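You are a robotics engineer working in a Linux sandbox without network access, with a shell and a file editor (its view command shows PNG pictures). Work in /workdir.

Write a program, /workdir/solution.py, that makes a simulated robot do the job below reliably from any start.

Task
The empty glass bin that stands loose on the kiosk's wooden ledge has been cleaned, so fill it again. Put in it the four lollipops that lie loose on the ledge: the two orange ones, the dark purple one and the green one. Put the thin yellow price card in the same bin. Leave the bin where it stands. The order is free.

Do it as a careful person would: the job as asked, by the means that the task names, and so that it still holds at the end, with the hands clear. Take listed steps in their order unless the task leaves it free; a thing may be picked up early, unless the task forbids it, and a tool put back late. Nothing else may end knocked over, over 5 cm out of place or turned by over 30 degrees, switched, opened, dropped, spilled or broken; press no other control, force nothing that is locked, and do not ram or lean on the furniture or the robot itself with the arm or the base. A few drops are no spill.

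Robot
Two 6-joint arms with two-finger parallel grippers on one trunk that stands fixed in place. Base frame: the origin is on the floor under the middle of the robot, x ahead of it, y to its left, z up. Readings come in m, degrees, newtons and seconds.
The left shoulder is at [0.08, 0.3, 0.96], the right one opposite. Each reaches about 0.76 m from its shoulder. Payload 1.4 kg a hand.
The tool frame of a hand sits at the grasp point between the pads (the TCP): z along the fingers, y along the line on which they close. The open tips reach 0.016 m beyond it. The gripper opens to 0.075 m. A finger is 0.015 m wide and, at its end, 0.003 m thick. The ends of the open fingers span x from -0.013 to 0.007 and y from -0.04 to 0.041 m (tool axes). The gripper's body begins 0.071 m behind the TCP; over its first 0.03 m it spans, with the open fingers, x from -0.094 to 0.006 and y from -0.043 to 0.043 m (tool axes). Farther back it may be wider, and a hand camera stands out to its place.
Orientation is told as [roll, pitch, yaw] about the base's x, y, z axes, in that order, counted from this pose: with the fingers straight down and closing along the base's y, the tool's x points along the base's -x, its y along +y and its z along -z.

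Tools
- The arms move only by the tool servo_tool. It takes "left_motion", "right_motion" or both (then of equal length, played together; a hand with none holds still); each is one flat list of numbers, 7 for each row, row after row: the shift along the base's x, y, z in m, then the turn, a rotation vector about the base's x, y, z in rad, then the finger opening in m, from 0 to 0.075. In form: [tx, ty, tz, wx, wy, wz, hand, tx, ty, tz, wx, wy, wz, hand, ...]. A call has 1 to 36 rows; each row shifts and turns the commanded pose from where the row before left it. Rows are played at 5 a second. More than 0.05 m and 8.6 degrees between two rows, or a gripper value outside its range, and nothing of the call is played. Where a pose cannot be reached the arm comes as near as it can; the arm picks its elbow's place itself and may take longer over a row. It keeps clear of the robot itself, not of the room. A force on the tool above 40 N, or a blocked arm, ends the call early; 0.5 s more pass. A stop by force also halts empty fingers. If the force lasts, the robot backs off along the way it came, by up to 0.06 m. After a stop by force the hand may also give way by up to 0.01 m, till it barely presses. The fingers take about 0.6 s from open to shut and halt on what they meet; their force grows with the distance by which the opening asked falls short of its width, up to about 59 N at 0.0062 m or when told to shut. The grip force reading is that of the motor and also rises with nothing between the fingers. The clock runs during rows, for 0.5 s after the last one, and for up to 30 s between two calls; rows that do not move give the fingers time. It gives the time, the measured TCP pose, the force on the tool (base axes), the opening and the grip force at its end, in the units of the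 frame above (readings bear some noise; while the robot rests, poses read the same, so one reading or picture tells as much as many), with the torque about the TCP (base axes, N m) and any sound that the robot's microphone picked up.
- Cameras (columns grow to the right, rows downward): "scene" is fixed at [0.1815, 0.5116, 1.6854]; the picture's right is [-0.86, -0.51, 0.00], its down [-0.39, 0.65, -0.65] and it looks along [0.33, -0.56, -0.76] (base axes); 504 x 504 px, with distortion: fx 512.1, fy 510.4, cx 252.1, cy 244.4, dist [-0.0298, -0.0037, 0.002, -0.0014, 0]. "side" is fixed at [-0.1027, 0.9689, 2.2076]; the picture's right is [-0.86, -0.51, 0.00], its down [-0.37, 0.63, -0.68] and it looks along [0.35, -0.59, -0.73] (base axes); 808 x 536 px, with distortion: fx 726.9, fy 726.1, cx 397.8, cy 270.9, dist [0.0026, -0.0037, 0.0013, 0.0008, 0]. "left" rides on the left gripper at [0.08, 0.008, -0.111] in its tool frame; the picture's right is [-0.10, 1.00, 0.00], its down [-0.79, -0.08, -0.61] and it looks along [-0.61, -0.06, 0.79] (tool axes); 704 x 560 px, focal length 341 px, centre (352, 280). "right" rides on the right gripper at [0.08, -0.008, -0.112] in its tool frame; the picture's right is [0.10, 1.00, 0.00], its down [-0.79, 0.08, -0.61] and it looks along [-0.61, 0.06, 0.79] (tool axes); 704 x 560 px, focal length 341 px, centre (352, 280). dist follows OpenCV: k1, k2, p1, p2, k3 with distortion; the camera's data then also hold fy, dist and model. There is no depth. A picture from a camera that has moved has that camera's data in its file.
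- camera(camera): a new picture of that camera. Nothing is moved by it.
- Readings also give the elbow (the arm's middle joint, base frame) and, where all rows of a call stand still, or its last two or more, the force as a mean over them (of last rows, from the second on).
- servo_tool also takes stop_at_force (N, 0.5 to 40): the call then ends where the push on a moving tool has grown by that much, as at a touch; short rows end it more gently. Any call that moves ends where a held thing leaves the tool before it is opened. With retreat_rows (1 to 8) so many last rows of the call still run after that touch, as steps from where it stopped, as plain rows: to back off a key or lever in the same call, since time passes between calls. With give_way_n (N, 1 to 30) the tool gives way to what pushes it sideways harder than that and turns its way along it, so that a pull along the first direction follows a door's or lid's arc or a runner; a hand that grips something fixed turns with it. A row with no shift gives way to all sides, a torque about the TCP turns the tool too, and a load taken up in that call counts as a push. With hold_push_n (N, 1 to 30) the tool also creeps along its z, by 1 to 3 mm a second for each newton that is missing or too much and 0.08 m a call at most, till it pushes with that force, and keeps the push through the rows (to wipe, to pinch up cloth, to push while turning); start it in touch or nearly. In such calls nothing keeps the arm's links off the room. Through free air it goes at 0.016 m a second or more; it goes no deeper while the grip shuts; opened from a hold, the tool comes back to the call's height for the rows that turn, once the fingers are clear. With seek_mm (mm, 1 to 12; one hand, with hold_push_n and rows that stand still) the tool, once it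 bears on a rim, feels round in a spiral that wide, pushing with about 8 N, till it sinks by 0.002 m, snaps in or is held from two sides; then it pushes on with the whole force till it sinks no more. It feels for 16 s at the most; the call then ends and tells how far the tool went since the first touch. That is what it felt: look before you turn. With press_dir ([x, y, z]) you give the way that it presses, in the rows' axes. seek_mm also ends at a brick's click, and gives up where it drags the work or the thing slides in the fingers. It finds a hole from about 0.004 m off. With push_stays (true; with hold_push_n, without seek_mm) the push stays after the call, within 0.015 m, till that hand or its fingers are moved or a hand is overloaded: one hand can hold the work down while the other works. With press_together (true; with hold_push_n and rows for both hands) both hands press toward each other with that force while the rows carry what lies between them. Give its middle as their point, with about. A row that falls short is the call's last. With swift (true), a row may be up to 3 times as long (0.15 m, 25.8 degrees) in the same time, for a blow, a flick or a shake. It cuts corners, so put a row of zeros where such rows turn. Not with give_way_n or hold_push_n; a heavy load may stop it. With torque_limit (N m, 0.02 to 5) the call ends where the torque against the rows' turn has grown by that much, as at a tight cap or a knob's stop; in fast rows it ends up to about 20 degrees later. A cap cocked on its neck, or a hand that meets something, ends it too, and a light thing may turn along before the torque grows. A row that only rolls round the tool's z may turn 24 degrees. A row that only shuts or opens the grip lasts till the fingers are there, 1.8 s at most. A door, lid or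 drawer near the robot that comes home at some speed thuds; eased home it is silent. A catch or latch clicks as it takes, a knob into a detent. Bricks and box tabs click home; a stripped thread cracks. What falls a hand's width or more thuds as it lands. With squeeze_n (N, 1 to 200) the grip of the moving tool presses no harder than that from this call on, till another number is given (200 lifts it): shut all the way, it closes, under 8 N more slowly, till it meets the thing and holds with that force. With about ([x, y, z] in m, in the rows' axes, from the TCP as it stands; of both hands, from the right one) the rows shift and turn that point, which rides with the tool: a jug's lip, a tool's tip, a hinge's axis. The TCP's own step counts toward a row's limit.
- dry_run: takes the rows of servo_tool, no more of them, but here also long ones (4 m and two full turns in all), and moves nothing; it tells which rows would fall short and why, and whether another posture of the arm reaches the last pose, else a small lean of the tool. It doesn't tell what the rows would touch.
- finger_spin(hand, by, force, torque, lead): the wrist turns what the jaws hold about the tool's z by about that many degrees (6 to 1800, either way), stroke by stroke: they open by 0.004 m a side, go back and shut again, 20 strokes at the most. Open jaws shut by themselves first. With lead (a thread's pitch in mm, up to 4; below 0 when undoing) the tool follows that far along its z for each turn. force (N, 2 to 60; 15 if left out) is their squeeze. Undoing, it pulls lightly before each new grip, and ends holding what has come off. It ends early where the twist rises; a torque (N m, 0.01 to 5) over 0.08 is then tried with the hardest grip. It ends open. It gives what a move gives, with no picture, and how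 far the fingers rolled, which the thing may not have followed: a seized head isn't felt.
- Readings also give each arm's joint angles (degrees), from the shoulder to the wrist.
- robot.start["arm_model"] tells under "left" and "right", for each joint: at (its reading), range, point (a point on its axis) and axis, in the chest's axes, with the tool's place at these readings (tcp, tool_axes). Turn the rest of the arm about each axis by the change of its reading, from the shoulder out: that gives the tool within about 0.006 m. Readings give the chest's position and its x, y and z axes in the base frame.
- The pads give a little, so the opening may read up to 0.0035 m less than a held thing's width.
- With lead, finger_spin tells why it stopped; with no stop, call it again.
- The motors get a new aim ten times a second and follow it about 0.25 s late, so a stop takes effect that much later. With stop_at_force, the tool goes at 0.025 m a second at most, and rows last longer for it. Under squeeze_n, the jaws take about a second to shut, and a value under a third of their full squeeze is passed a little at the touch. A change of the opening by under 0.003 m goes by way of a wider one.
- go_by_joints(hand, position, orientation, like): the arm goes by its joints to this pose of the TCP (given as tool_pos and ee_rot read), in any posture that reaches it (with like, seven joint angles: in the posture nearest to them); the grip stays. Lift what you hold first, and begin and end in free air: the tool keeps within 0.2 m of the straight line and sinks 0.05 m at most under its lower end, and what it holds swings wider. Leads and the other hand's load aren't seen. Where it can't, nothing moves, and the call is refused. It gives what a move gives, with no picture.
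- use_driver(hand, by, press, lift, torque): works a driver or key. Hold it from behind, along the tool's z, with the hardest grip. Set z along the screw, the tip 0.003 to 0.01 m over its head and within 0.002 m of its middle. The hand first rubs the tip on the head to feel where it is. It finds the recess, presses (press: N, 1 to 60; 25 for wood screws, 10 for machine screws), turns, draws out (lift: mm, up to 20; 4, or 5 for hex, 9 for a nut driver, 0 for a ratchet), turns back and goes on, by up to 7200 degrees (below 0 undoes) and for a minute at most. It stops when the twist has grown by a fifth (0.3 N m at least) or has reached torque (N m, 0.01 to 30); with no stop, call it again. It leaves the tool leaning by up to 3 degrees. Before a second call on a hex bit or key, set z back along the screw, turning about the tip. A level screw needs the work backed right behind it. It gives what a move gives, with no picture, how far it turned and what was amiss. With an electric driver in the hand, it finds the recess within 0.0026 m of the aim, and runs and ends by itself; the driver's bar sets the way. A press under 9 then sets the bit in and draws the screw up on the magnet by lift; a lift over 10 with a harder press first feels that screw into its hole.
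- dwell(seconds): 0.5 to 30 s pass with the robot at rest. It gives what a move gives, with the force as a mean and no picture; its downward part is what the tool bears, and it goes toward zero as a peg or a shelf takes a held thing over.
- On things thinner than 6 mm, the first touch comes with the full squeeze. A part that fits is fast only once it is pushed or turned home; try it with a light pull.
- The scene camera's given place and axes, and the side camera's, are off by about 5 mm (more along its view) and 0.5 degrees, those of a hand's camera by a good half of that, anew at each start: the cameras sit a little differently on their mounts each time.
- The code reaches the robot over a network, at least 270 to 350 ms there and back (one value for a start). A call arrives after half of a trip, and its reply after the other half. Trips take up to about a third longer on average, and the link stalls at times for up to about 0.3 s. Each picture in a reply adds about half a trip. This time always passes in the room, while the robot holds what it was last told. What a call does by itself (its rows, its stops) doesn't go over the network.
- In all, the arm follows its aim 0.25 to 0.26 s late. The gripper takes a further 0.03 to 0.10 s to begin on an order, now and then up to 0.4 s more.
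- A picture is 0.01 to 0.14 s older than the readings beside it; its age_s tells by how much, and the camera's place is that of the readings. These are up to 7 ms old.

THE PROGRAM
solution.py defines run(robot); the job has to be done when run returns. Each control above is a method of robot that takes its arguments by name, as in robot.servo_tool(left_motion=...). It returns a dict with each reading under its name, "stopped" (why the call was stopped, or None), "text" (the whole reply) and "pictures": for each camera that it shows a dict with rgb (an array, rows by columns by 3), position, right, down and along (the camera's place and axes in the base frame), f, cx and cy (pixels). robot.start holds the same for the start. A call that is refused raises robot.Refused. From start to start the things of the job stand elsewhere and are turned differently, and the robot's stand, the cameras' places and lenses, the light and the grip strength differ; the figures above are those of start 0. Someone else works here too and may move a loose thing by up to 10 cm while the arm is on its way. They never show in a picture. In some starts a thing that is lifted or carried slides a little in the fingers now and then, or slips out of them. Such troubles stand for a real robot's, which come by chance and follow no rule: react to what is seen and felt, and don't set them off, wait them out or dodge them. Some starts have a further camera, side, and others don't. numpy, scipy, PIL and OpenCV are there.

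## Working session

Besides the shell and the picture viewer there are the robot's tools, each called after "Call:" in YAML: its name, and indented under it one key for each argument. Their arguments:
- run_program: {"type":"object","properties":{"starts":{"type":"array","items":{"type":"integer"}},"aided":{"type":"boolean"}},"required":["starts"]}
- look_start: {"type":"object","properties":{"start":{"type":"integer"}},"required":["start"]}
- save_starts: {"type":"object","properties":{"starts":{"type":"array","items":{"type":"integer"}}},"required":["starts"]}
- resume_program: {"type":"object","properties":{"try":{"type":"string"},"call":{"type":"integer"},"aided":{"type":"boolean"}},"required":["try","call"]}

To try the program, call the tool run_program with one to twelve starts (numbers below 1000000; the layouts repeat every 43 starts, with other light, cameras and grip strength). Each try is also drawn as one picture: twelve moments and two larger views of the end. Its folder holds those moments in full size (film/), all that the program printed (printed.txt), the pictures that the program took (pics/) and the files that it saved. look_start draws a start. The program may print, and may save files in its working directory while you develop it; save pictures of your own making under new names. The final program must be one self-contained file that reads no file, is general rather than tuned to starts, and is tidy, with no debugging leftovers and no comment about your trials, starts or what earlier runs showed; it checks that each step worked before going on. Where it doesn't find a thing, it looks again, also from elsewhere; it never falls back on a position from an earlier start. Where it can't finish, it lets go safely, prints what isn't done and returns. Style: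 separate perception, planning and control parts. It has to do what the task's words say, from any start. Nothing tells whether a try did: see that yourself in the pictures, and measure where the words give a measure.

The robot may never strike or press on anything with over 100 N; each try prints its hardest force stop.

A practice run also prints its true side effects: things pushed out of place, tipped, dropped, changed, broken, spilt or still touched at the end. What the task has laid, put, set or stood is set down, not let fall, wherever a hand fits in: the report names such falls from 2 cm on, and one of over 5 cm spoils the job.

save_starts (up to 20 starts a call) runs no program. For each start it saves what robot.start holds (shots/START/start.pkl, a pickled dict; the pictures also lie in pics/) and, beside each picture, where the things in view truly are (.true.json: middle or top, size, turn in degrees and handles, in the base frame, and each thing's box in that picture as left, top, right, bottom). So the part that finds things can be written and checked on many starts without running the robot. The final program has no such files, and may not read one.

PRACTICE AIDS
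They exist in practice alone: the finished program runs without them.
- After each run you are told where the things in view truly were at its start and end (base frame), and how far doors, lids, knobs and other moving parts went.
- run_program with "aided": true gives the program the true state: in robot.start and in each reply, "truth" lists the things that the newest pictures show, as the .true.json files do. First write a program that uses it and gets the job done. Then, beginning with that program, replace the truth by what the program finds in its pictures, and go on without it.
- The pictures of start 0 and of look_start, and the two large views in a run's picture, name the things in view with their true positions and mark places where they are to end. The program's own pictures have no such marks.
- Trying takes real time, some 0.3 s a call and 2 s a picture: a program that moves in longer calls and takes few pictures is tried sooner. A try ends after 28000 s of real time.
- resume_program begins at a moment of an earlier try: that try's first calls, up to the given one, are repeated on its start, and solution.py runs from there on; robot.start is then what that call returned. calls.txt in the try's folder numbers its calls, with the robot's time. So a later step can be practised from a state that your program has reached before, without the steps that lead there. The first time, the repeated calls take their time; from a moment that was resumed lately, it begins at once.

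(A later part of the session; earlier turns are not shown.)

```bash
cd /workdir && ls -la . src dev runs | head -100 && cat src/a_geometry.py
```

```text
.:
total 48
drwxr-xr-x 10 agent agent 4096 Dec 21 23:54 .
drwxr-xr-x 22 root  root  4096 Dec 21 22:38 ..
drwx------  3 agent agent 4096 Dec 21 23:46 .config
drwxr-xr-x  2 agent agent 4096 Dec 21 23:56 dev
drwxr-xr-x  2 agent agent 4096 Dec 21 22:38 pics
drwxr-xr-x  7 agent agent 4096 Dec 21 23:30 runs
drwxr-xr-x 62 agent agent 4096 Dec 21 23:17 shots
-rw-r--r--  1 agent agent 4882 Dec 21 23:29 solution.py
drwxr-xr-x  2 agent agent 4096 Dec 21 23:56 src
drwxr-xr-x  3 agent agent 4096 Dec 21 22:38 start0
drwxr-xr-x  2 agent agent 4096 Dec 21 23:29 v

dev:
total 399504
drwxr-xr-x  2 agent agent      4096 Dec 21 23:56 .
drwxr-xr-x 10 agent agent      4096 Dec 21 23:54 ..
-rw-r--r--  1 agent agent      1839 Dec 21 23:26 base.py
-rw-r--r--  1 agent agent      1274 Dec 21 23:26 e1.py
-rw-r--r--  1 agent agent      1539 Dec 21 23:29 e2.py
-rw-r--r--  1 agent agent       775 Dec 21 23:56 e3.py
-rw-r--r--  1 agent agent      2196 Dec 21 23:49 errfit.py
-rw-r--r--  1 agent agent      1211 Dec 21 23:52 fr.py
-rw-r--r--  1 agent agent    131613 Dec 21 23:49 gt.pkl
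-rw-r--r--  1 agent agent      1504 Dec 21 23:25 kin.py
-rw-r--r--  1 agent agent      1468 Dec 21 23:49 plotmap.py
-rw-r--r--  1 agent agent       710 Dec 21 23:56 rec.py
-rw-r--r--  1 agent agent      2535 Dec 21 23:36 sfm.py
-rw-r--r--  1 agent agent 370791836 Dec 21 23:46 sfm1.pkl
-rw-r--r--  1 agent agent  19038161 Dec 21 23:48 sfm2.pkl
-rw-r--r--  1 agent agent      3599 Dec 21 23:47 sfm2.py
-rw-r--r--  1 agent agent  19038161 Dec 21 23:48 sfm3.pkl
-rw-r--r--  1 agent agent      3084 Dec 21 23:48 sfm3.py
-rw-r--r--  1 agent agent       864 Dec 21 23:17 summ.py
-rw-r--r--  1 agent agent       856 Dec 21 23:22 summ2.py
-rw-r--r--  1 agent agent       522 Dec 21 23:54 t1.py
-rw-r--r--  1 agent agent      1714 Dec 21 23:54 t2.py
-rw-r--r--  1 agent agent      1878 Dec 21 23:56 t3.py
-rw-r--r--  1 agent agent      1912 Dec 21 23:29 u.py

runs:
total 28
drwxr-xr-x  7 agent agent 4096 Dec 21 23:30 .
drwxr-xr-x 10 agent agent 4096 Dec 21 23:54 ..
drwxr-xr-x  4 agent agent 4096 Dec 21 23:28 004_start1
drwxr-xr-x  4 agent agent 4096 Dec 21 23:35 005_start0
drwxr-xr-x  4 agent agent 4096 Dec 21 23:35 005_start13
drwxr-xr-x  4 agent agent 4096 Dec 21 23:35 005_start2
drwxr-xr-x  4 agent agent 4096 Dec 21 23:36 005_start8

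src:
total 36
drwxr-xr-x  2 agent agent 4096 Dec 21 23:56 .
drwxr-xr-x 10 agent agent 4096 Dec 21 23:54 ..
-rw-r--r--  1 agent agent 8268 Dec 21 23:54 a_geometry.py
-rw-r--r--  1 agent agent 9461 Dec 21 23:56 b_views.py
-rw-r--r--  1 agent agent 3403 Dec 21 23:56 e_control.py
"""Fill the loose glass bin on the kiosk's ledge with four lollipops and the price card.

Parts: geometry and kinematics, perception, planning, control, and the job itself.
Lengths are in m and poses are 4 x 4 matrices. Angles are in rad, except where a
hand's attitude is given as (azimuth, tilt, roll) in degrees.
"""
import itertools
from dataclasses import dataclass, field

import cv2
import numpy as np
from scipy.optimize import least_squares
from scipy.spatial.transform import Rotation

HANDS = ("left", "right")
SIDE = {"left": 1.0, "right": -1.0}
WIDE_OPEN = 0.075


# ======================================================================================
# Geometry and kinematics
# ======================================================================================

UP = np.array([0.0, 0.0, 1.0])
FINGERS_DOWN = np.diag([-1.0, 1.0, -1.0])


def turn(axis, angle):
    """Rotation matrices about the axis 0, 1 or 2, for an array of angles."""
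    angle = np.asarray(angle, float)
    i, j = (axis + 1) % 3, (axis + 2) % 3
    matrix = np.zeros(angle.shape + (3, 3))
    matrix[..., axis, axis] = 1.0
    matrix[..., i, i] = matrix[..., j, j] = np.cos(angle)
    matrix[..., j, i] = np.sin(angle)
    matrix[..., i, j] = -np.sin(angle)
    return matrix


def make_pose(rotation, position):
    rotation, position = np.asarray(rotation, float), np.asarray(position, float)
    pose = np.zeros(np.broadcast_shapes(rotation.shape[:-2], position.shape[:-1]) + (4, 4))
    pose[..., :3, :3], pose[..., :3, 3], pose[..., 3, 3] = rotation, position, 1.0
    return pose


def attitude(azimuth, tilt, roll=0.0):
    """Fingers leaning `tilt` from straight down toward `azimuth`, rolled about themselves."""
    return (turn(2, np.radians(azimuth)) @ turn(1, -np.radians(tilt))
            @ FINGERS_DOWN @ turn(2, np.radians(roll)))


def place_points(pose, points):
    """Points (..., n, 3) given in a pose's frame, in the frame that the pose is given in."""
    return np.asarray(points) @ np.swapaxes(pose[..., :3, :3], -1, -2) + pose[..., None, :3, 3]


def shifted(pose, shift):
    return make_pose(pose[..., :3, :3], pose[..., :3, 3] + shift)


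def nudged(pose, step):
    """The pose shifted by step[:3] and turned about its own origin by step[3:]."""
    return make_pose(Rotation.from_rotvec(step[3:]).as_matrix() @ pose[:3, :3], pose[:3, 3] + step[:3])


def step_between(start, end):
    """The step with which `nudged` takes one pose to the other."""
    spin = Rotation.from_matrix(end[:3, :3] @ start[:3, :3].T).as_rotvec()
    return np.concatenate([end[:3, 3] - start[:3, 3], spin])


def straight_line(start, end, count):
    """`count` poses evenly on the way, the last of them `end`."""
    step = step_between(start, end)
    return np.array([nudged(start, step * (i + 1) / count) for i in range(count)])


def unit(vectors):
    return vectors / np.maximum(np.linalg.norm(vectors, axis=-1, keepdims=True), 1e-12)


def heading(angle):
    angle = np.asarray(angle, float)
    return np.stack([np.cos(angle), np.sin(angle), np.zeros_like(angle)], -1)


def grid(*axes):
    """Every combination of the axes' values, one in each row."""
    return np.stack(np.meshgrid(*axes, indexing="ij"), -1).reshape(-1, len(axes))


def tool_reading(reply, hand):
    spin = Rotation.from_euler("xyz", reply[f"{hand}_ee_rot"], degrees=True).as_matrix()
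    return make_pose(spin @ FINGERS_DOWN, reply[f"{hand}_tool_pos"])


def camera_reading(picture):
    axes = np.stack([picture["right"], picture["down"], picture["along"]], 1)
    return make_pose(Rotation.from_matrix(axes).as_matrix(), picture["position"])


class Arm:
    """One arm's kinematics, and how its true poses differ from the ones it reads.

    The joints are base yaw, shoulder, elbow bend, wrist pitch, wrist yaw and roll.
    `errors` holds six joint offsets, a shift and turn of the arm's base, and a shift
    and turn of the camera on the hand.
    """

    ERROR_SPREAD = np.concatenate([np.radians([1.0, 1.0, 1.0, 3.5, 3.5, 3.5]), [0.012] * 3,
                                   np.radians([0.5] * 3), [0.003] * 3, np.radians([0.3] * 3)])
    LEAST_BEND = np.radians(12.0)

    def __init__(self, start, hand):
        model = start["arm_model"][hand]
        used = [0, 1, 3, 4, 5, 6]
        points = np.array(model["point"])[used]
        tcp, tool_axes = np.array(model["tcp"]), np.array(model["tool_axes"])
        roll_axis = tool_axes[2]
        wrist = points[5] + roll_axis * (roll_axis @ (points[4] - points[5]))
        self.hand = hand
        self.base = np.array([*points[0, :2], points[1, 2]]) + start["chest position"]
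        self.shoulder_out = np.linalg.norm(points[1, :2] - points[0, :2])
        self.links = np.linalg.norm(np.diff([points[1], points[2], points[3], wrist], axis=0), axis=1)
        self.tcp_from_wrist = tool_axes @ (tcp - wrist)
        self.errors = np.zeros(18)
        self.mount = np.linalg.inv(tool_reading(start, hand)) @ camera_reading(start["pictures"][hand])

        travel = np.radians(np.array(model["range"])[used] - np.array(model["at"])[used, None])
        upper, fore = unit(points[2] - points[1]), unit(points[3] - points[2])
        self.elbow_zero = np.radians(model["at"][3]) - np.arccos(upper @ fore)
        self.limits = self.joints(make_pose(tool_axes.T, tcp + start["chest position"]))[:, None] + travel
        self.limits[0] = np.radians([-90.0, 90.0])
        self.limits[2, 0] = self.LEAST_BEND

    def skeleton(self, joints):
        """The elbow, the wrist's pitch joint and the wrist's middle, for joints (..., 6)."""
        lean = np.cumsum(joints[..., 1:4], -1) + [0.0, 0.0, self.elbow_zero]
        out = self.shoulder_out + np.cumsum(self.links * np.sin(lean), -1)
        rise = np.cumsum(self.links * np.cos(lean), -1)
        return self.base + out[..., None] * heading(joints[..., :1]) + rise[..., None] * UP

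    def pose(self, joints):
        pitch = joints[..., 1:4].sum(-1) + self.elbow_zero
        rotation = (turn(2, joints[..., 0]) @ turn(1, pitch)
                    @ turn(0, joints[..., 4]) @ turn(2, joints[..., 5]))
        return make_pose(rotation, self.skeleton(joints)[..., 2, :] + rotation @ self.tcp_from_wrist)

    def joints(self, pose):
        """Joint angles for poses (..., 4, 4); a pose too far away gets a straight elbow."""
        wrist = pose[..., :3, 3] - pose[..., :3, :3] @ self.tcp_from_wrist - self.base
        yaw = np.arctan2(wrist[..., 1], wrist[..., 0])
        local = turn(2, -yaw) @ pose[..., :3, :3]
        pitch = np.arctan2(local[..., 0, 2], local[..., 2, 2]) % (2 * np.pi)
        upper, fore, last = self.links
        out = np.hypot(wrist[..., 0], wrist[..., 1]) - self.shoulder_out - last * np.sin(pitch)
        rise = wrist[..., 2] - last * np.cos(pitch)
        bend = np.arccos(np.clip((out ** 2 + rise ** 2 - upper ** 2 - fore ** 2) / (2 * upper * fore), -1, 1))
        shoulder = np.arctan2(out, rise) - np.arctan2(fore * np.sin(bend), upper + fore * np.cos(bend))
        return np.stack([yaw, shoulder, bend, pitch - shoulder - bend - self.elbow_zero,
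                         -np.arcsin(np.clip(local[..., 1, 2], -1, 1)),
                         np.arctan2(local[..., 1, 0], local[..., 1, 1])], -1)

    def base_error(self, errors):
        rotation = Rotation.from_rotvec(errors[9:12]).as_matrix()
        return make_pose(rotation, self.base + errors[6:9] - rotation @ self.base)

    def true_pose(self, joints, errors=None):
        """Where the tool truly is when the arm reads these joint angles."""
        errors = self.errors if errors is None else errors
        return self.base_error(errors) @ self.pose(joints + errors[:6])

    def true_mount(self, errors=None):
        return nudged(self.mount, (self.errors if errors is None else errors)[12:])

    def joints_for(self, pose):
        """The joint readings at which the tool truly has these poses."""
        return self.joints(np.linalg.inv(self.base_error(self.errors)) @ pose) - self.errors[:6]

    def slack(self, pose):
        """How far the joint nearest to its end stays from it, for true poses; below 0 out of reach."""
        joints = self.joints_for(pose)
        return np.minimum(joints - self.limits[:, 0], self.limits[:, 1] - joints).min(-1)
```

```bash
cd /workdir && cat src/b_views.py
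```

```text
# ======================================================================================
# Perception: pictures and self-calibration
# ======================================================================================

# Corners of one finger in the tool frame, with y counted outward from its pad.
FINGER = np.array([[0.006, 0.0, 0.016], [-0.005, 0.0, 0.016], [0.006, 0.003, 0.016], [-0.005, 0.003, 0.016],
                   [0.007, 0.0, -0.070], [0.007, 0.029, -0.062], [0.007, 0.029, -0.070],
                   [-0.090, 0.0, -0.062], [-0.090, 0.029, -0.062], [-0.090, 0.029, -0.070]])
FINGERTIP = np.array([0.0046, 0.0022, 0.016])
PALM = grid([-0.094, 0.008], [-0.05, 0.05], [-0.100, -0.061])


def finger_points(points, opening, side):
    """Points of one finger in the tool frame, for the finger on that side of y."""
    return (points + [0.0, opening / 2, 0.0]) * [1.0, side, 1.0]


class View:
    """A picture from a hand's camera, with the best estimate of where it was taken."""

    def __init__(self, picture, arm, opening):
        self.arm, self.opening = arm, opening
        self.rgb = np.ascontiguousarray(picture["rgb"])
        self.focal = float(picture["f"])
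        self.centre = np.array([picture["cx"], picture["cy"]]) - 0.5
        self.joints = arm.joints(camera_reading(picture) @ np.linalg.inv(arm.mount))
        self.wobble = np.zeros(6)
        self.locate()

    def predicted(self, errors):
        return self.arm.true_pose(self.joints, errors) @ self.arm.true_mount(errors)

    def locate(self):
        self.pose = nudged(self.predicted(self.arm.errors), self.wobble)
        self.tool = self.pose @ np.linalg.inv(self.arm.true_mount())
        self.clear = np.ones(self.rgb.shape[:2], np.uint8)
        for part in (finger_points(FINGER, self.opening, 1), finger_points(FINGER, self.opening, -1), PALM):
            corners = self.project(place_points(self.tool, part))[0]
            cv2.fillConvexPoly(self.clear, cv2.convexHull(corners.astype(np.int32)), 0)
        self.clear = cv2.erode(self.clear, np.ones((5, 5), np.uint8))

    @property
    def position(self):
        return self.pose[:3, 3]

    def project(self, points, pose=None):
        """Pixels and depths of points (..., 3)."""
        pose = self.pose if pose is None else pose
        local = (points - pose[:3, 3]) @ pose[:3, :3]
        depth = np.maximum(local[..., 2], 1e-3)
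        return self.centre + self.focal * local[..., :2] / depth[..., None], depth

    def rays(self, pixels):
        flat = (pixels - self.centre) / self.focal
        return unit(np.concatenate([flat, np.ones_like(flat[..., :1])], -1)) @ self.pose[:3, :3].T

    def sees(self, pixels):
        """1 where the pixel is in the picture and not behind the hand's own fingers."""
        return sample(self.clear, pixels, cv2.INTER_NEAREST).astype(np.float32)


def sample(image, pixels, how=cv2.INTER_LINEAR):
    """An image's values at pixels (..., 2); 0 outside it."""
    flat = np.clip(pixels.reshape(-1, 2), -1e4, 1e4).astype(np.float32)
    width = 4096
    padded = np.concatenate([flat, np.zeros((width - len(flat) % width, 2), np.float32)])
    values = cv2.remap(image, padded.reshape(-1, width, 2), None, how)
    return values.reshape((-1,) + image.shape[2:])[:len(flat)].reshape(pixels.shape[:-1] + image.shape[2:])


def slope(function, at, step=1e-5):
    """The Jacobian of a function, by differences."""
    base = function(at)
    return np.stack([(function(at + step * axis) - base) / step for axis in np.eye(len(at))], -1)


def landmarks(view):
    """Pixels and descriptors of the distinctive spots in a view."""
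    grey = cv2.cvtColor(view.rgb, cv2.COLOR_RGB2GRAY)
    spots, codes = cv2.SIFT_create(1500, contrastThreshold=0.02).detectAndCompute(
        grey, cv2.erode(view.clear, np.ones((13, 13), np.uint8)))
    return np.array([spot.pt for spot in spots]) - 0.25, np.sqrt(codes / (codes.sum(1, keepdims=True) + 1e-9))


def match_landmarks(codes_a, codes_b):
    """Indices of the spots that are clearly each other's best match."""
    distance = np.sqrt(np.maximum(2 - 2 * codes_a @ codes_b.T, 0))
    rows, best = np.arange(len(codes_a)), distance.argmin(1)
    mutual = distance.argmin(0)[best] == rows
    nearest = distance[rows, best]
    distance[rows, best] = np.inf
    good = mutual & (nearest < 0.75 * distance.min(1))
    return rows[good], best[good]


def find_fingertips(views):
    """The open fingertips (tool frame) with their pixels: they alone stay the same in all views."""
    stack = np.log(np.array([cv2.GaussianBlur(view.rgb, (0, 0), 0.7) for view in views], np.float32) + 12)
    light = stack.mean(-1, keepdims=True)
    change = np.sqrt((stack - light).var(0).sum(-1)) + 0.3 * light[..., 0].std(0)
    found = []
    for side in (1, -1):
        tip = finger_points(FINGERTIP, WIDE_OPEN, side)
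        column, row = views[0].project(tip, views[0].arm.mount)[0].astype(int) - [28, 24]
        patch = change[row:row + 58, column:column + 56]
        still = (patch < (np.percentile(patch, 8) + np.median(patch)) / 2).astype(np.uint8)
        labels = cv2.connectedComponents(cv2.morphologyEx(still, cv2.MORPH_OPEN, np.ones((3, 3))))[1]
        if labels[-1].any():
            rows, columns = np.nonzero(labels == np.bincount(labels[-1][labels[-1] > 0]).argmax())
            found.append((tip, np.array([column + columns[rows < rows.min() + 3].mean(), row + rows.min() - 0.5])))
    return found


class Calibration:
    """Finds both arms' errors from spots that are seen in several views."""

    WOBBLE = np.array([0.0008] * 3 + [np.radians(0.15)] * 3)

    def __init__(self, arms, views):
        self.arms, self.views = list(arms.values()), views
        self.fingertips = [find_fingertips([view for view in views if view.arm is arm]) for arm in self.arms]
        spots = [landmarks(view) for view in views]
        self.pairs = []
        for i, j in itertools.combinations(range(len(views)), 2):
            a, b = match_landmarks(spots[i][1], spots[j][1])
            if len(a) >= 10:
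                self.pairs.append((i, j, spots[i][0][a], spots[j][0][b]))

    def solve(self):
        """Fits the errors; gives the share of matched spots that then agree."""
        for tolerance in np.repeat([0.05, 0.025, 0.012, 0.006, 0.003, 0.002], 3):
            misses = self.improve(tolerance)
        return float(np.mean(np.abs(misses) < 0.004))

    def improve(self, tolerance):
        """One Gauss-Newton step on the arms' errors and each view's own small wobble."""
        count = len(self.views)
        hessian, gradient, misses = self.ray_equations(tolerance)
        to_poses = np.zeros((6 * count, 36 + 6 * count))
        to_poses[:, 36:] = np.eye(6 * count)
        for i, view in enumerate(self.views):
            first, now = 18 * self.arms.index(view.arm), view.predicted(view.arm.errors)
            to_poses[6 * i:6 * i + 6, first:first + 18] = slope(
                lambda errors: step_between(now, view.predicted(errors)), view.arm.errors)
        state = np.concatenate([arm.errors for arm in self.arms] + [view.wobble for view in self.views])
        stiffness = np.concatenate([Arm.ERROR_SPREAD] * 2 + [self.WOBBLE] * count) ** -2.0
        hessian = to_poses.T @ hessian @ to_poses + np.diag(stiffness)
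        gradient = to_poses.T @ gradient + stiffness * state
        for k, arm in enumerate(self.arms):
            own = slice(18 * k, 18 * k + 18)
            for tip, pixel in self.fingertips[k]:
                def off(errors):
                    return self.views[0].project(tip, arm.true_mount(errors))[0] - pixel
                miss, jacobian = off(arm.errors), slope(off, arm.errors)
                weight = 1 / (1 + miss @ miss / (1500 * tolerance) ** 2)
                hessian[own, own] += weight * jacobian.T @ jacobian
                gradient[own] += weight * jacobian.T @ miss
        state = state - np.linalg.solve(hessian, gradient)
        for k, arm in enumerate(self.arms):
            arm.errors = state[18 * k:18 * k + 18]
        for view, wobble in zip(self.views, state[36:].reshape(-1, 6)):
            view.wobble = wobble
            view.locate()
        return misses

    def ray_equations(self, tolerance):
        """Normal equations, in the views' poses, for the rays to one spot to meet."""
        size = 6 * len(self.views)
        hessian, gradient, misses = np.zeros((size, size)), np.zeros(size), []
        for i, j, pixels_a, pixels_b in self.pairs:
            a, b = self.views[i].rays(pixels_a), self.views[j].rays(pixels_b)
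            baseline = self.views[j].position - self.views[i].position
            along = unit(baseline)
            normal, turn_a, turn_b = np.cross(a, b), np.cross(b, along), np.cross(along, a)
            scale = np.sqrt((turn_a ** 2 + turn_b ** 2).sum(1) + 1e-4)
            miss = normal @ along / scale
            by_shift = (normal - np.outer(normal @ along, along)) / np.linalg.norm(baseline)
            jacobian = np.hstack([-by_shift, np.cross(a, turn_a), by_shift, np.cross(b, turn_b)]) / scale[:, None]
            weight = (1 + (miss / tolerance) ** 2) ** -2 / (2 * tolerance) ** 2
            both = np.r_[6 * i:6 * i + 6, 6 * j:6 * j + 6]
            hessian[np.ix_(both, both)] += jacobian.T @ (jacobian * weight[:, None])
            gradient[both] += jacobian.T @ (miss * weight)
            misses.append(miss)
        return hessian, gradient, np.concatenate(misses)
```

```bash
cd /workdir && cat src/e_control.py dev/u.py dev/rec.py dev/e3.py dev/t3.py
```

```text
# ======================================================================================
# Control
# ======================================================================================

class Interrupted(Exception):
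    """A move ended before its time: the hand met something, or what it held got away."""


class Rig:
    """Moves the hands to true poses and takes pictures."""

    def __init__(self, robot):
        self.robot, self.reply = robot, robot.start
        self.arms = {hand: Arm(robot.start, hand) for hand in HANDS}
        self.asked_opening = {hand: WIDE_OPEN for hand in HANDS}

    def joints(self, hand):
        return self.arms[hand].joints(tool_reading(self.reply, hand))

    def pose(self, hand):
        return self.arms[hand].true_pose(self.joints(hand))

    def opening(self, hand):
        return self.reply[f"{hand}_opening"]

    def look(self, hand):
        return View(self.robot.camera(camera=hand)["pictures"][hand], self.arms[hand], self.opening(hand))

    def play(self, hand, steps, **options):
        """Sends steps (n, 6) of the commanded pose to the arm."""
        rows = np.column_stack([steps, np.full(len(steps), self.asked_opening[hand])])
        for first in range(0, len(rows), 36):
            motion = {f"{hand}_motion": rows[first:first + 36].ravel().tolist()}
            self.reply = self.robot.servo_tool(**motion, **options)
            if self.reply["stopped"]:
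                raise Interrupted(self.reply["stopped"])

    def move(self, hand, poses, stride=0.025, opening=None, **options):
        """Goes through true poses, straight in the joints from each to the next."""
        arm = self.arms[hand]
        if opening is not None:
            self.asked_opening[hand] = float(opening)
        corners = np.vstack([self.joints(hand), arm.joints_for(np.reshape(poses, (-1, 4, 4)))])
        readings = arm.pose(joint_path(arm, corners, stride))
        self.play(hand, [step_between(a, b) for a, b in zip(readings, readings[1:])], **options)

    def settle(self, hand, pose, within=0.0015, tries=3):
        """Takes out what the joints' friction left of the way to a pose; gives what remains."""
        for _ in range(tries):
            left = step_between(self.pose(hand), pose)
            if np.linalg.norm(left[:3]) < within and np.linalg.norm(left[3:]) < 12 * within:
                break
            self.move(hand, pose, stride=0.006)
        return np.linalg.norm(pose[:3, 3] - self.pose(hand)[:3, 3])

    def grip(self, hand, opening, rows=3, **options):
        self.asked_opening[hand] = float(opening)
        self.play(hand, np.zeros((rows, 6)), **options)
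        return self.opening(hand)


def joint_path(arm, corners, stride):
    """Joint angles along straight pieces between the corners, at most `stride` of tool travel apart."""
    fine = np.vstack([corners[:1]] + [np.linspace(a, b, 21)[1:] for a, b in zip(corners, corners[1:])])
    poses = arm.pose(fine)
    shift = np.linalg.norm(np.diff(poses[:, :3, 3], axis=0), axis=1)
    spin = Rotation.from_matrix(poses[1:, :3, :3] @ np.swapaxes(poses[:-1, :3, :3], 1, 2)).magnitude()
    progress = np.concatenate([[0.0], np.cumsum(np.maximum(shift / stride, spin / min(0.12, 6 * stride)) + 1e-9)])
    marks = np.linspace(0.0, progress[-1], int(np.ceil(progress[-1])) + 1)
    return np.stack([np.interp(marks, progress, column) for column in fine.T], 1)
import pickle,json,cv2,numpy as np
def load(s): return pickle.load(open(f'/workdir/shots/{s}/start.pkl','rb'))
def truth(s):
    T={}
    for c in ['scene','side','left','right']:
        try: t=json.load(open(f'/workdir/shots/{s}/pics/000_{c}.true.json'))['things']
        except: continue
        for x in t:
            T[(x['name'],tuple(x.get('centre',x.get('top'))))]=x
    return list(T.values())
def project(p,P):
    P=np.asarray(P,float)
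    d=P-np.asarray(p['position'])
    z=d@np.asarray(p['along']); x=d@np.asarray(p['right'])/z; y=d@np.asarray(p['down'])/z
    if p.get('dist') is not None:
        k1,k2,p1,p2,k3=p['dist']; r2=x*x+y*y
        k=1+k1*r2+k2*r2*r2+k3*r2**3
        x,y=x*k+2*p1*x*y+p2*(r2+2*x*x), y*k+p1*(r2+2*y*y)+2*p2*x*y
    return np.stack([p['cx']+p['f']*x,p['cy']+p.get('fy',p['f'])*y],-1)
def top(p,z=0.93,x0=0.42,x1=0.82,y0=-0.42,y1=0.42,res=0.001):
    X,Y=np.meshgrid(np.arange(x1,x0,-res),np.arange(y1,y0,-res),indexing='ij')
    uv=project(p,np.stack([X,Y,np.full_like(X,z)],-1)).astype(np.float32)
    return cv2.remap(p['rgb'],uv[...,0],uv[...,1],cv2.INTER_CUBIC)
def save(n,im): cv2.imwrite('/workdir/v/'+n,np.ascontiguousarray(im[...,::-1]))
def box_edges(c,sx,sy,z0,z1,yaw):
    a=np.radians(yaw); R=np.array([[np.cos(a),-np.sin(a)],[np.sin(a),np.cos(a)]])
    q=np.array([[1,1],[-1,1],[-1,-1],[1,-1]])*[sx/2,sy/2]@R.T+np.array(c[:2])
    lo=np.c_[q,np.full(4,z0)]; hi=np.c_[q,np.full(4,z1)]
    return [(lo[i],lo[(i+1)%4]) for i in range(4)]+[(hi[i],hi[(i+1)%4]) for i in range(4)]+[(lo[i],hi[i]) for i in range(4)]
def draw_edges(im,p,E,col,k=1,off=(0,0)):
    for a,b in E:
        P=np.linspace(a,b,12)
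        if ((P-p['position'])@p['along']).min()<0.01: continue
        uv=(project(p,P)-off+0.5)*k-0.5
        cv2.polylines(im,[(uv*16).astype(np.int32)],False,col,1,cv2.LINE_AA,4)
def runlog(d): return pickle.load(open(f'/workdir/runs/{d}/log.pkl','rb'))


import pickle
class Rec:
    """development recorder"""
    def __init__(s,robot): s.r=robot; s.start=robot.start; s.Refused=robot.Refused; s.log=[]; s.notes=[]
    def __getattr__(s,name):
        def call(**kw):
            r=getattr(s.r,name)(**kw)
            c=dict(r); c['pictures']={k:{a:b for a,b in p.items() if a!='rgb'} for k,p in r.get('pictures',{}).items()}
            s.log.append((name,kw,c)); return r
        return call
    def save(s):
        st=dict(s.start); st['pictures']={k:{a:b for a,b in p.items() if a!='rgb'} for k,p in st['pictures'].items()}
        pickle.dump((st,s.log,s.notes),open('rec.pkl','wb'))
def run(robot):
    r=Rec(robot)
    try: main(r)
    finally: r.save()

def side_pose(hand, x, y, z, inward, tilt, roll=0.0):
    s = SIDE[hand]
    return make_pose(attitude(-s * inward, tilt, s * roll), [x, s * y, z])
PARK=(0.32,0.30,1.04,0,8)
SURVEY=[(0.42,0.20,1.12,10,25,0),(0.52,0.17,1.13,0,33,0),(0.52,0.13,1.11,10,33,65),(0.50,0.03,1.10,30,33,0),
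        (0.53,0.07,1.11,25,38,-70),(0.52,0.12,1.09,35,52,10),(0.40,0.15,1.04,-5,60,0),(0.39,0.19,1.02,5,85,-85)]
def main(robot):
    rig=Rig(robot); views=[]
    for h in HANDS: rig.move(h,side_pose(h,*PARK))
    robot.camera(camera='scene')
    for h in HANDS:
        for p in SURVEY:
            rig.move(h,side_pose(h,*p)); views.append(rig.look(h))
        rig.move(h,side_pose(h,*PARK))
    import time; t=time.time()
    c=Calibration(rig.arms,views); print(c.solve(),time.time()-t)
from u import *
import time
exec(open('/workdir/src/a_geometry.py').read()); exec(open('/workdir/src/b_views.py').read()); exec(open('/workdir/src/e_control.py').read()); exec(open('e3.py').read())
np.set_printoptions(linewidth=200,suppress=True,precision=1)
for s in range(60):
    d=load(s)
    for h in HANDS:
        p=d['pictures'][h]; m=Arm(d,h).mount[:3,3]*1e3
        if p['f']!=340.7 or 'dist' in p or p['rgb'].shape!=(560,704,3) or abs(m-[80,SIDE[h]*8,-111.5]).max()>1.5: print(s,h,p['f'],p.keys(),m)
d=load(0)
for h in HANDS:
    a=Arm(d,h); P=np.array([side_pose(h,*p) for p in [PARK]+SURVEY+[PARK]]); print(np.degrees(a.slack(P)))
    T=a.pose(joint_path(a,a.joints(P),0.025)); pts=np.vstack([place_points(T,x).reshape(-1,3) for x in (PALM,finger_points(FINGER,.075,1),finger_points(FINGER,.075,-1),np.array([[0.1,0,-0.125]]))])
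    o=pts[pts[:,0]>0.43]; print(len(T),pts.max(0)*1e3,pts.min(0)*1e3,o.min(0)*1e3,o.max(0)*1e3)
GT=pickle.load(open('gt.pkl','rb'))
for s in (0,2,8,13):
    d=load(s); L=runlog(f'005_start{s}'); arms={h:Arm(d,h) for h in HANDS}; V=[]
    for t,r,c in L:
        if t=='go': last=r
        if t in HANDS: V.append(View(r['pictures'][t],arms[t],last[t+'_opening']))
    G=[g for g in GT if g['run']==f'005_start{s}']
    use=[i+k for k in(0,22) for i in (1,2,3,5,6,17,18,19)]
    t0=time.time(); c=Calibration(arms,[V[i] for i in use]); t1=time.time(); a=c.solve(); print(s,a,len(c.pairs),t1-t0,time.time()-t1)
    for v in V: v.locate()
    A=np.array([v.position for v in V]); Bp=np.array([g['Ct'] for g in G])
    Q=Rotation.from_matrix([g['Rt']@v.pose[:3,:3].T for g,v in zip(G,V)]); Qm=Q.mean()
    e=(Bp-Bp.mean(0))-Qm.apply(A-A.mean(0))
    print('  gauge',(Bp-A).mean(0)*1e3,np.degrees(Qm.as_rotvec()),'res',e.std(0)*1e3,abs(e).max(0)*1e3,np.degrees((Q*Qm.inv()).as_rotvec().std(0))*10,[arms[h].errors[12:15]*1e3 for h in HANDS])
```

```bash
cd /workdir && cat dev/summ2.py && cd dev && python3 summ2.py | head -50; cat ../shots/0/pics/000_side.true.json | head -c 3500
```

```text
import pickle,json,glob,sys
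import numpy as np
for s in range(60):
    try: d=pickle.load(open(f'shots/{s}/start.pkl','rb'))
    except Exception as e: continue
    T={}
    for c in ['scene','side','left','right']:
        try: t=json.load(open(f'shots/{s}/pics/000_{c}.true.json'))['things']
        except: continue
        for x in t:
            k=(x['name'],tuple(x.get('centre',x.get('top'))))
            T[k]=x
    L=sorted([(c,x['yaw']) for (n,c),x in T.items() if n=='lollipop'],key=lambda a:a[0][1])
    o=np.array(L[1][0][:2])-[0.565,0.148]
    def f(c,y): return '(%.3f %6.3f %4d)'%(c[0]-o[0],c[1]-o[1],y)
    g=lambda nm:[f(c,x['yaw']) for (n,c),x in T.items() if nm in n]
    print(s,'side' in d['pictures'],o.round(2),'bin',*g('bin'),'card',*g('card'),'pur',f(*L[0]),'grn',*g('dotted'),'cart',*g('blue wafer'), 'ph' if g('phone') else '')
{"time_s": 0.0, "things": [{"name": "price card", "centre": [0.545, -0.235, 0.931], "size": [0.1, 0.07, 0.001], "yaw": -90.0, "tilt": 0, "foot_top_z": [0.93, 0.931], "box": [395, 205, 438, 237]}, {"name": "$ 250 glass bin", "top": [0.565, -0.035, 0.934], "size": [0.11, 0.15], "yaw": -90.0}, {"name": "lollipop", "centre": [0.565, 0.098, 0.939], "size": [0.1, 0.029, 0.029], "yaw": -30.0, "tilt": 8, "foot_top_z": [0.918, 0.96], "box": [328, 287, 351, 311]}, {"name": "lollipop", "centre": [0.584, 0.141, 0.939], "size": [0.1, 0.029, 0.029], "yaw": -15.0, "tilt": 8, "foot_top_z": [0.918, 0.96], "box": [307, 299, 329, 316]}, {"name": "lollipop", "centre": [0.658, -0.175, 0.939], "size": [0.1, 0.029, 0.029], "yaw": -93.0, "tilt": 8, "foot_top_z": [0.918, 0.96], "box": [354, 207, 378, 228]}, {"name": "dotted lollipop", "centre": [0.668, 0.135, 0.939], "size": [0.1, 0.029, 0.029], "yaw": -60.0, "tilt": 9, "foot_top_z": [0.917, 0.961], "box": [283, 279, 296, 309]}, {"name":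 "chocolate wafer", "centre": [0.557, -0.337, 0.957], "size": [0.065, 0.04, 0.016], "yaw": -4.0, "tilt": 0, "foot_top_z": [0.949, 0.965], "box": [421, 180, 446, 197]}, {"name": "key fob", "centre": [0.567, 0.241, 0.936], "size": [0.078, 0.04, 0.011], "yaw": -125.0, "tilt": 0, "foot_top_z": [0.93, 0.942], "box": [284, 344, 298, 352]}, {"name": "taped note", "centre": [0.497, -0.475, 0.878], "corners": [[0.499, -0.57, 0.895], [0.499, -0.38, 0.887], [0.496, -0.38, 0.828], [0.49, -0.57, 0.829]], "top_z": 0.928, "box": [483, 176, 489, 192]}, {"name": "mobile phone", "centre": [0.6, 0.328, 0.935], "size": [0.075, 0.16, 0.009], "yaw": -91.0, "tilt": 0, "foot_top_z": [0.93, 0.94], "box": [225, 338, 304, 395]}, {"name": "delivery note", "centre": [0.602, 0.269, 0.93], "corners": [[0.704, 0.34, 0.93], [0.504, 0.346, 0.93], [0.5, 0.198, 0.931], [0.7, 0.192, 0.93]], "top_z": 0.931, "box": [266, 307, 309, 392]}, {"name": "delivery note", "centre": [0.608, 0.276, 0.931], "corners": [[0.713, 0.343, 0.931], [0.513, 0.357, 0.93], [0.503, 0.209, 0.931], [0.703, 0.195, 0.93]], "top_z": 0.931, "box": [220, 307, 319, 394]}, {"name": "blue wafer carton", "centre": [0.59, -0.339, 0.964], "size": [0.062, 0.15, 0.068], "yaw": -94.0, "tilt": 0, "foot_top_z": [0.93, 0.998], "box": [392, 156, 452, 209]}, {"name": "brass door key", "centre": [0.608, 0.258, 0.932], "moves": "turns", "axis": [0.0, 0.0, 1.0], "pivot": [0.594, 0.265, 0.931], "now": -0.0, "shut_open": [-35.0, 100.0], "box": [274, 332, 288, 349]}, {"name": "steel door key", "centre": [0.61, 0.267, 0.934], "moves": "turns", "axis": [0.0, 0.0, 1.0], "pivot": [0.594, 0.265, 0.933], "now": 0.0, "shut_open": [-35.0, 100.0], "box": [266, 338, 286, 349]}, {"name": "wrapped mint", "centre": [0.556, 0.471, 0.943], "size": [0.038, 0.016, 0.011], "yaw":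 165.0, "tilt": 33, "foot_top_z": [0.929, 0.958], "box": [230, 414, 245, 431]}]}
```

View /workdir/start0/pics/000_side.png

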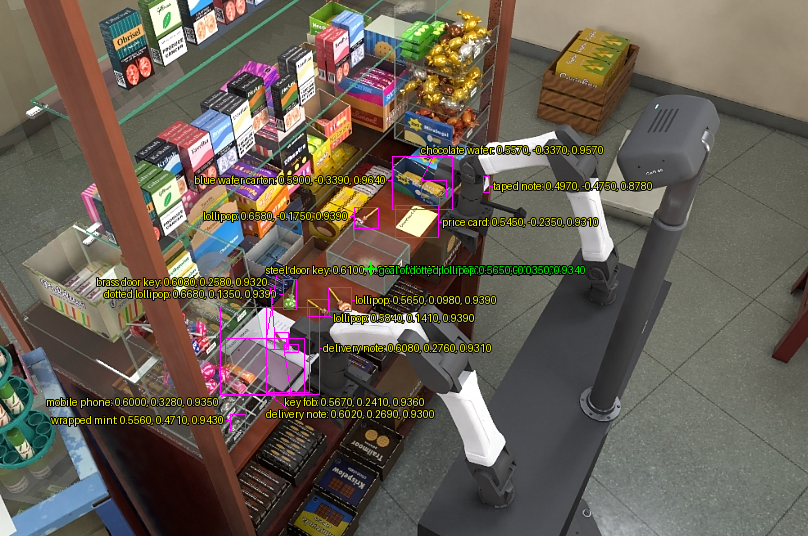

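```bash
cd /workdir && python3 dev/summ2.py | head -43 | sed 's/cart.*//' 
```

```text
0 True [ 0.   -0.05] bin (0.565  0.015  -90) card (0.545 -0.185  -90) pur (0.658 -0.125  -93) grn (0.668  0.185  -60) 
1 True [0. 0.] bin (0.568  0.011   90) card (0.545 -0.185  -90) pur (0.621 -0.156 -104) grn (0.676  0.144  -80) 
2 True [-0.05  0.  ] bin card (0.532 -0.181  -98) pur (0.616 -0.184  -74) grn (0.655  0.135   -2) 
3 True [0. 0.] bin (0.565  0.015  -90) card (0.583 -0.199 -178) pur (0.627 -0.098  -17) grn (0.661  0.200    0) 
4 True [-0.05 -0.05] bin (0.587  0.003  -72) card (0.545 -0.185  -90) pur (0.628 -0.133  140) grn (0.677  0.185  -95) 
5 True [0. 0.] bin (0.588  0.003   -5) card (0.545 -0.185  -90) pur (0.611 -0.191  -79) grn (0.659  0.209  -17) 
6 True [0. 0.] bin (0.626  0.034   91) card (0.545 -0.185  -90) pur (0.556 -0.084  -16) grn (0.661  0.200    0) 
7 True [-0.05  0.05] bin (0.565  0.015  -90) card (0.548 -0.171   90) pur (0.623 -0.123  108) grn (0.658  0.137  -30) 
8 True [0.05 0.  ] bin (0.584 -0.002   72) card (0.542 -0.166   86) pur (0.635 -0.190  -74) grn (0.633  0.232   16) 
9 True [0. 0.] bin (0.580  0.013 -105) card (0.581 -0.191  164) pur (0.667 -0.132  -88) grn (0.661  0.200    0) 
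10 True [0. 0.] bin (0.560  0.019   90) card (0.535 -0.121  -77) pur (0.588 -0.214  172) grn (0.661  0.200    0) 
11 True [0. 0.] bin (0.568 -0.007   87) card (0.545 -0.185  -90) pur (0.636 -0.141  -11) grn (0.662  0.175  -25) 
12 True [0.05 0.05] bin (0.565  0.015  -90) card (0.562 -0.196   11) pur (0.576 -0.090  160) grn (0.676  0.171   96) 
13 True [0. 0.] bin (0.565  0.015  -90) card (0.545 -0.185  -90) pur (0.613 -0.093  -16) grn (0.661  0.200    0) 
14 True [-0.05  0.  ] bin (0.565  0.015  -90) card (0.545 -0.185  -90) pur (0.631 -0.141  -80) grn (0.661  0.200    0) 
15 True [0. 0.] bin (0.565  0.015  -90) card (0.537 -0.142  100) pur (0.639 -0.159  -65) grn (0.661  0.200    0) 
16 True [0. 0.] bin (0.610  0.022   87) card (0.545 -0.185  -90) pur (0.611 -0.181  -82) grn (0.656  0.251    8) 
17 True [0. 0.] bin (0.582 -0.004   80) card (0.542 -0.160  -86) pur (0.618 -0.183 -104) grn (0.661  0.200    0) 
18 True [0. 0.] bin (0.565  0.015  -90) card (0.537 -0.168  102) pur (0.661 -0.164  -94) grn (0.668  0.127  -75) 
19 True [0. 0.] bin (0.594  0.013  -93) card (0.545 -0.185  -90) pur (0.634 -0.162  149) grn (0.660  0.141  -35) 
20 True [-0.05 -0.05] bin (0.583 -0.006  -85) card (0.545 -0.185  -90) pur (0.627 -0.145 -120) grn (0.659  0.150    8) 
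21 True [0. 0.] bin (0.594  0.003   84) card (0.528 -0.133   95) pur (0.610 -0.152  -90) grn (0.661  0.200    0) 
22 True [0.05 0.05] bin (0.591 -0.005  176) card (0.574 -0.188  178) pur (0.593 -0.118   -2) grn (0.658  0.161   43) 
23 True [0.   0.05] bin (0.593  0.026   94) card (0.545 -0.185  -90) pur (0.641 -0.148   86) grn (0.656  0.241   22) 
24 True [-0.05 -0.05] bin (0.565  0.015  -90) card (0.545 -0.185  -90) pur (0.623 -0.112 -100) grn (0.661  0.200    0) 
25 True [ 0.05 -0.05] bin (0.563  0.032   91) card (0.545 -0.185  -90) pur (0.587 -0.111  173) grn (0.654  0.209   -3) 
26 True [0.05 0.05] bin (0.565  0.015  -90) card (0.540 -0.175  -96) pur (0.607 -0.087   13) grn (0.672  0.097  -69) 
27 True [-0.05  0.  ] bin (0.571  0.026  -83) card (0.545 -0.185  -90) pur (0.644 -0.160  -94) grn (0.661  0.200    0) 
28 True [ 0.05 -0.05] bin (0.604 -0.004   89) card (0.536 -0.166   83) pur (0.626 -0.134  -84) grn (0.660  0.196   -9) 
29 True [0. 0.] bin (0.563  0.002  -99) card (0.533 -0.163 -102) pur (0.640 -0.127  -41) grn (0.661  0.200    0) 
30 True [-0.05 -0.05] bin (0.565  0.015  -90) card (0.545 -0.185  -90) pur (0.639 -0.149 -131) grn (0.661  0.200    0) 
31 True [0.05 0.  ] bin (0.578  0.008  -93) card (0.548 -0.177 -178) pur (0.591 -0.096   18) grn (0.657  0.147   12) 
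32 True [-0.05  0.  ] bin (0.570  0.020   89) card (0.545 -0.185  -90) pur (0.627 -0.174  107) grn (0.669  0.178   94) 
33 True [0.   0.05] bin (0.579  0.016    1) card (0.545 -0.185  -90) pur (0.647 -0.153   73) grn (0.654  0.202    2) 
34 True [ 0.05 -0.05] bin (0.592 -0.017  -97) card (0.545 -0.185  -90) pur (0.610 -0.152  -90) grn (0.661  0.200    0) 
35 True [0. 0.] bin (0.584 -0.019   -6) card (0.545 -0.185  -90) pur (0.628 -0.166  116) grn (0.655  0.222   28) 
36 True [0. 0.] bin (0.584  0.008  103) card (0.545 -0.185  -90) pur (0.606 -0.111    9) grn (0.661  0.200    0) 
37 True [-0.05 -0.05] bin (0.574  0.005  175) card (0.545 -0.185  -90) pur (0.612 -0.145   74) grn (0.657  0.151  -12) 
38 True [0. 0.] bin (0.565  0.015  -90) card (0.535 -0.168 -108) pur (0.631 -0.177  120) grn (0.661  0.200    0) 
39 True [ 0.   -0.05] bin (0.558  0.008  -10) card (0.545 -0.185  -90) pur (0.645 -0.190 -103) grn (0.674  0.172  -83) 
40 True [-0.05  0.  ] bin (0.577  0.011   82) card (0.545 -0.185  -90) pur (0.650 -0.180  108) grn (0.674  0.151  -76) 
41 True [-0.05 -0.05] bin (0.566  0.010 -100) card (0.545 -0.185  -90) pur (0.668 -0.165   85) grn (0.661  0.200    0) 
42 True [-0.05  0.  ] bin (0.591  0.006  -86) card (0.545 -0.185  -90) pur (0.645 -0.119  123) grn (0.672  0.193   68) Exception ignored on flushing sys.stdout:
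BrokenPipeError: [Errno 32] Broken pipe
```

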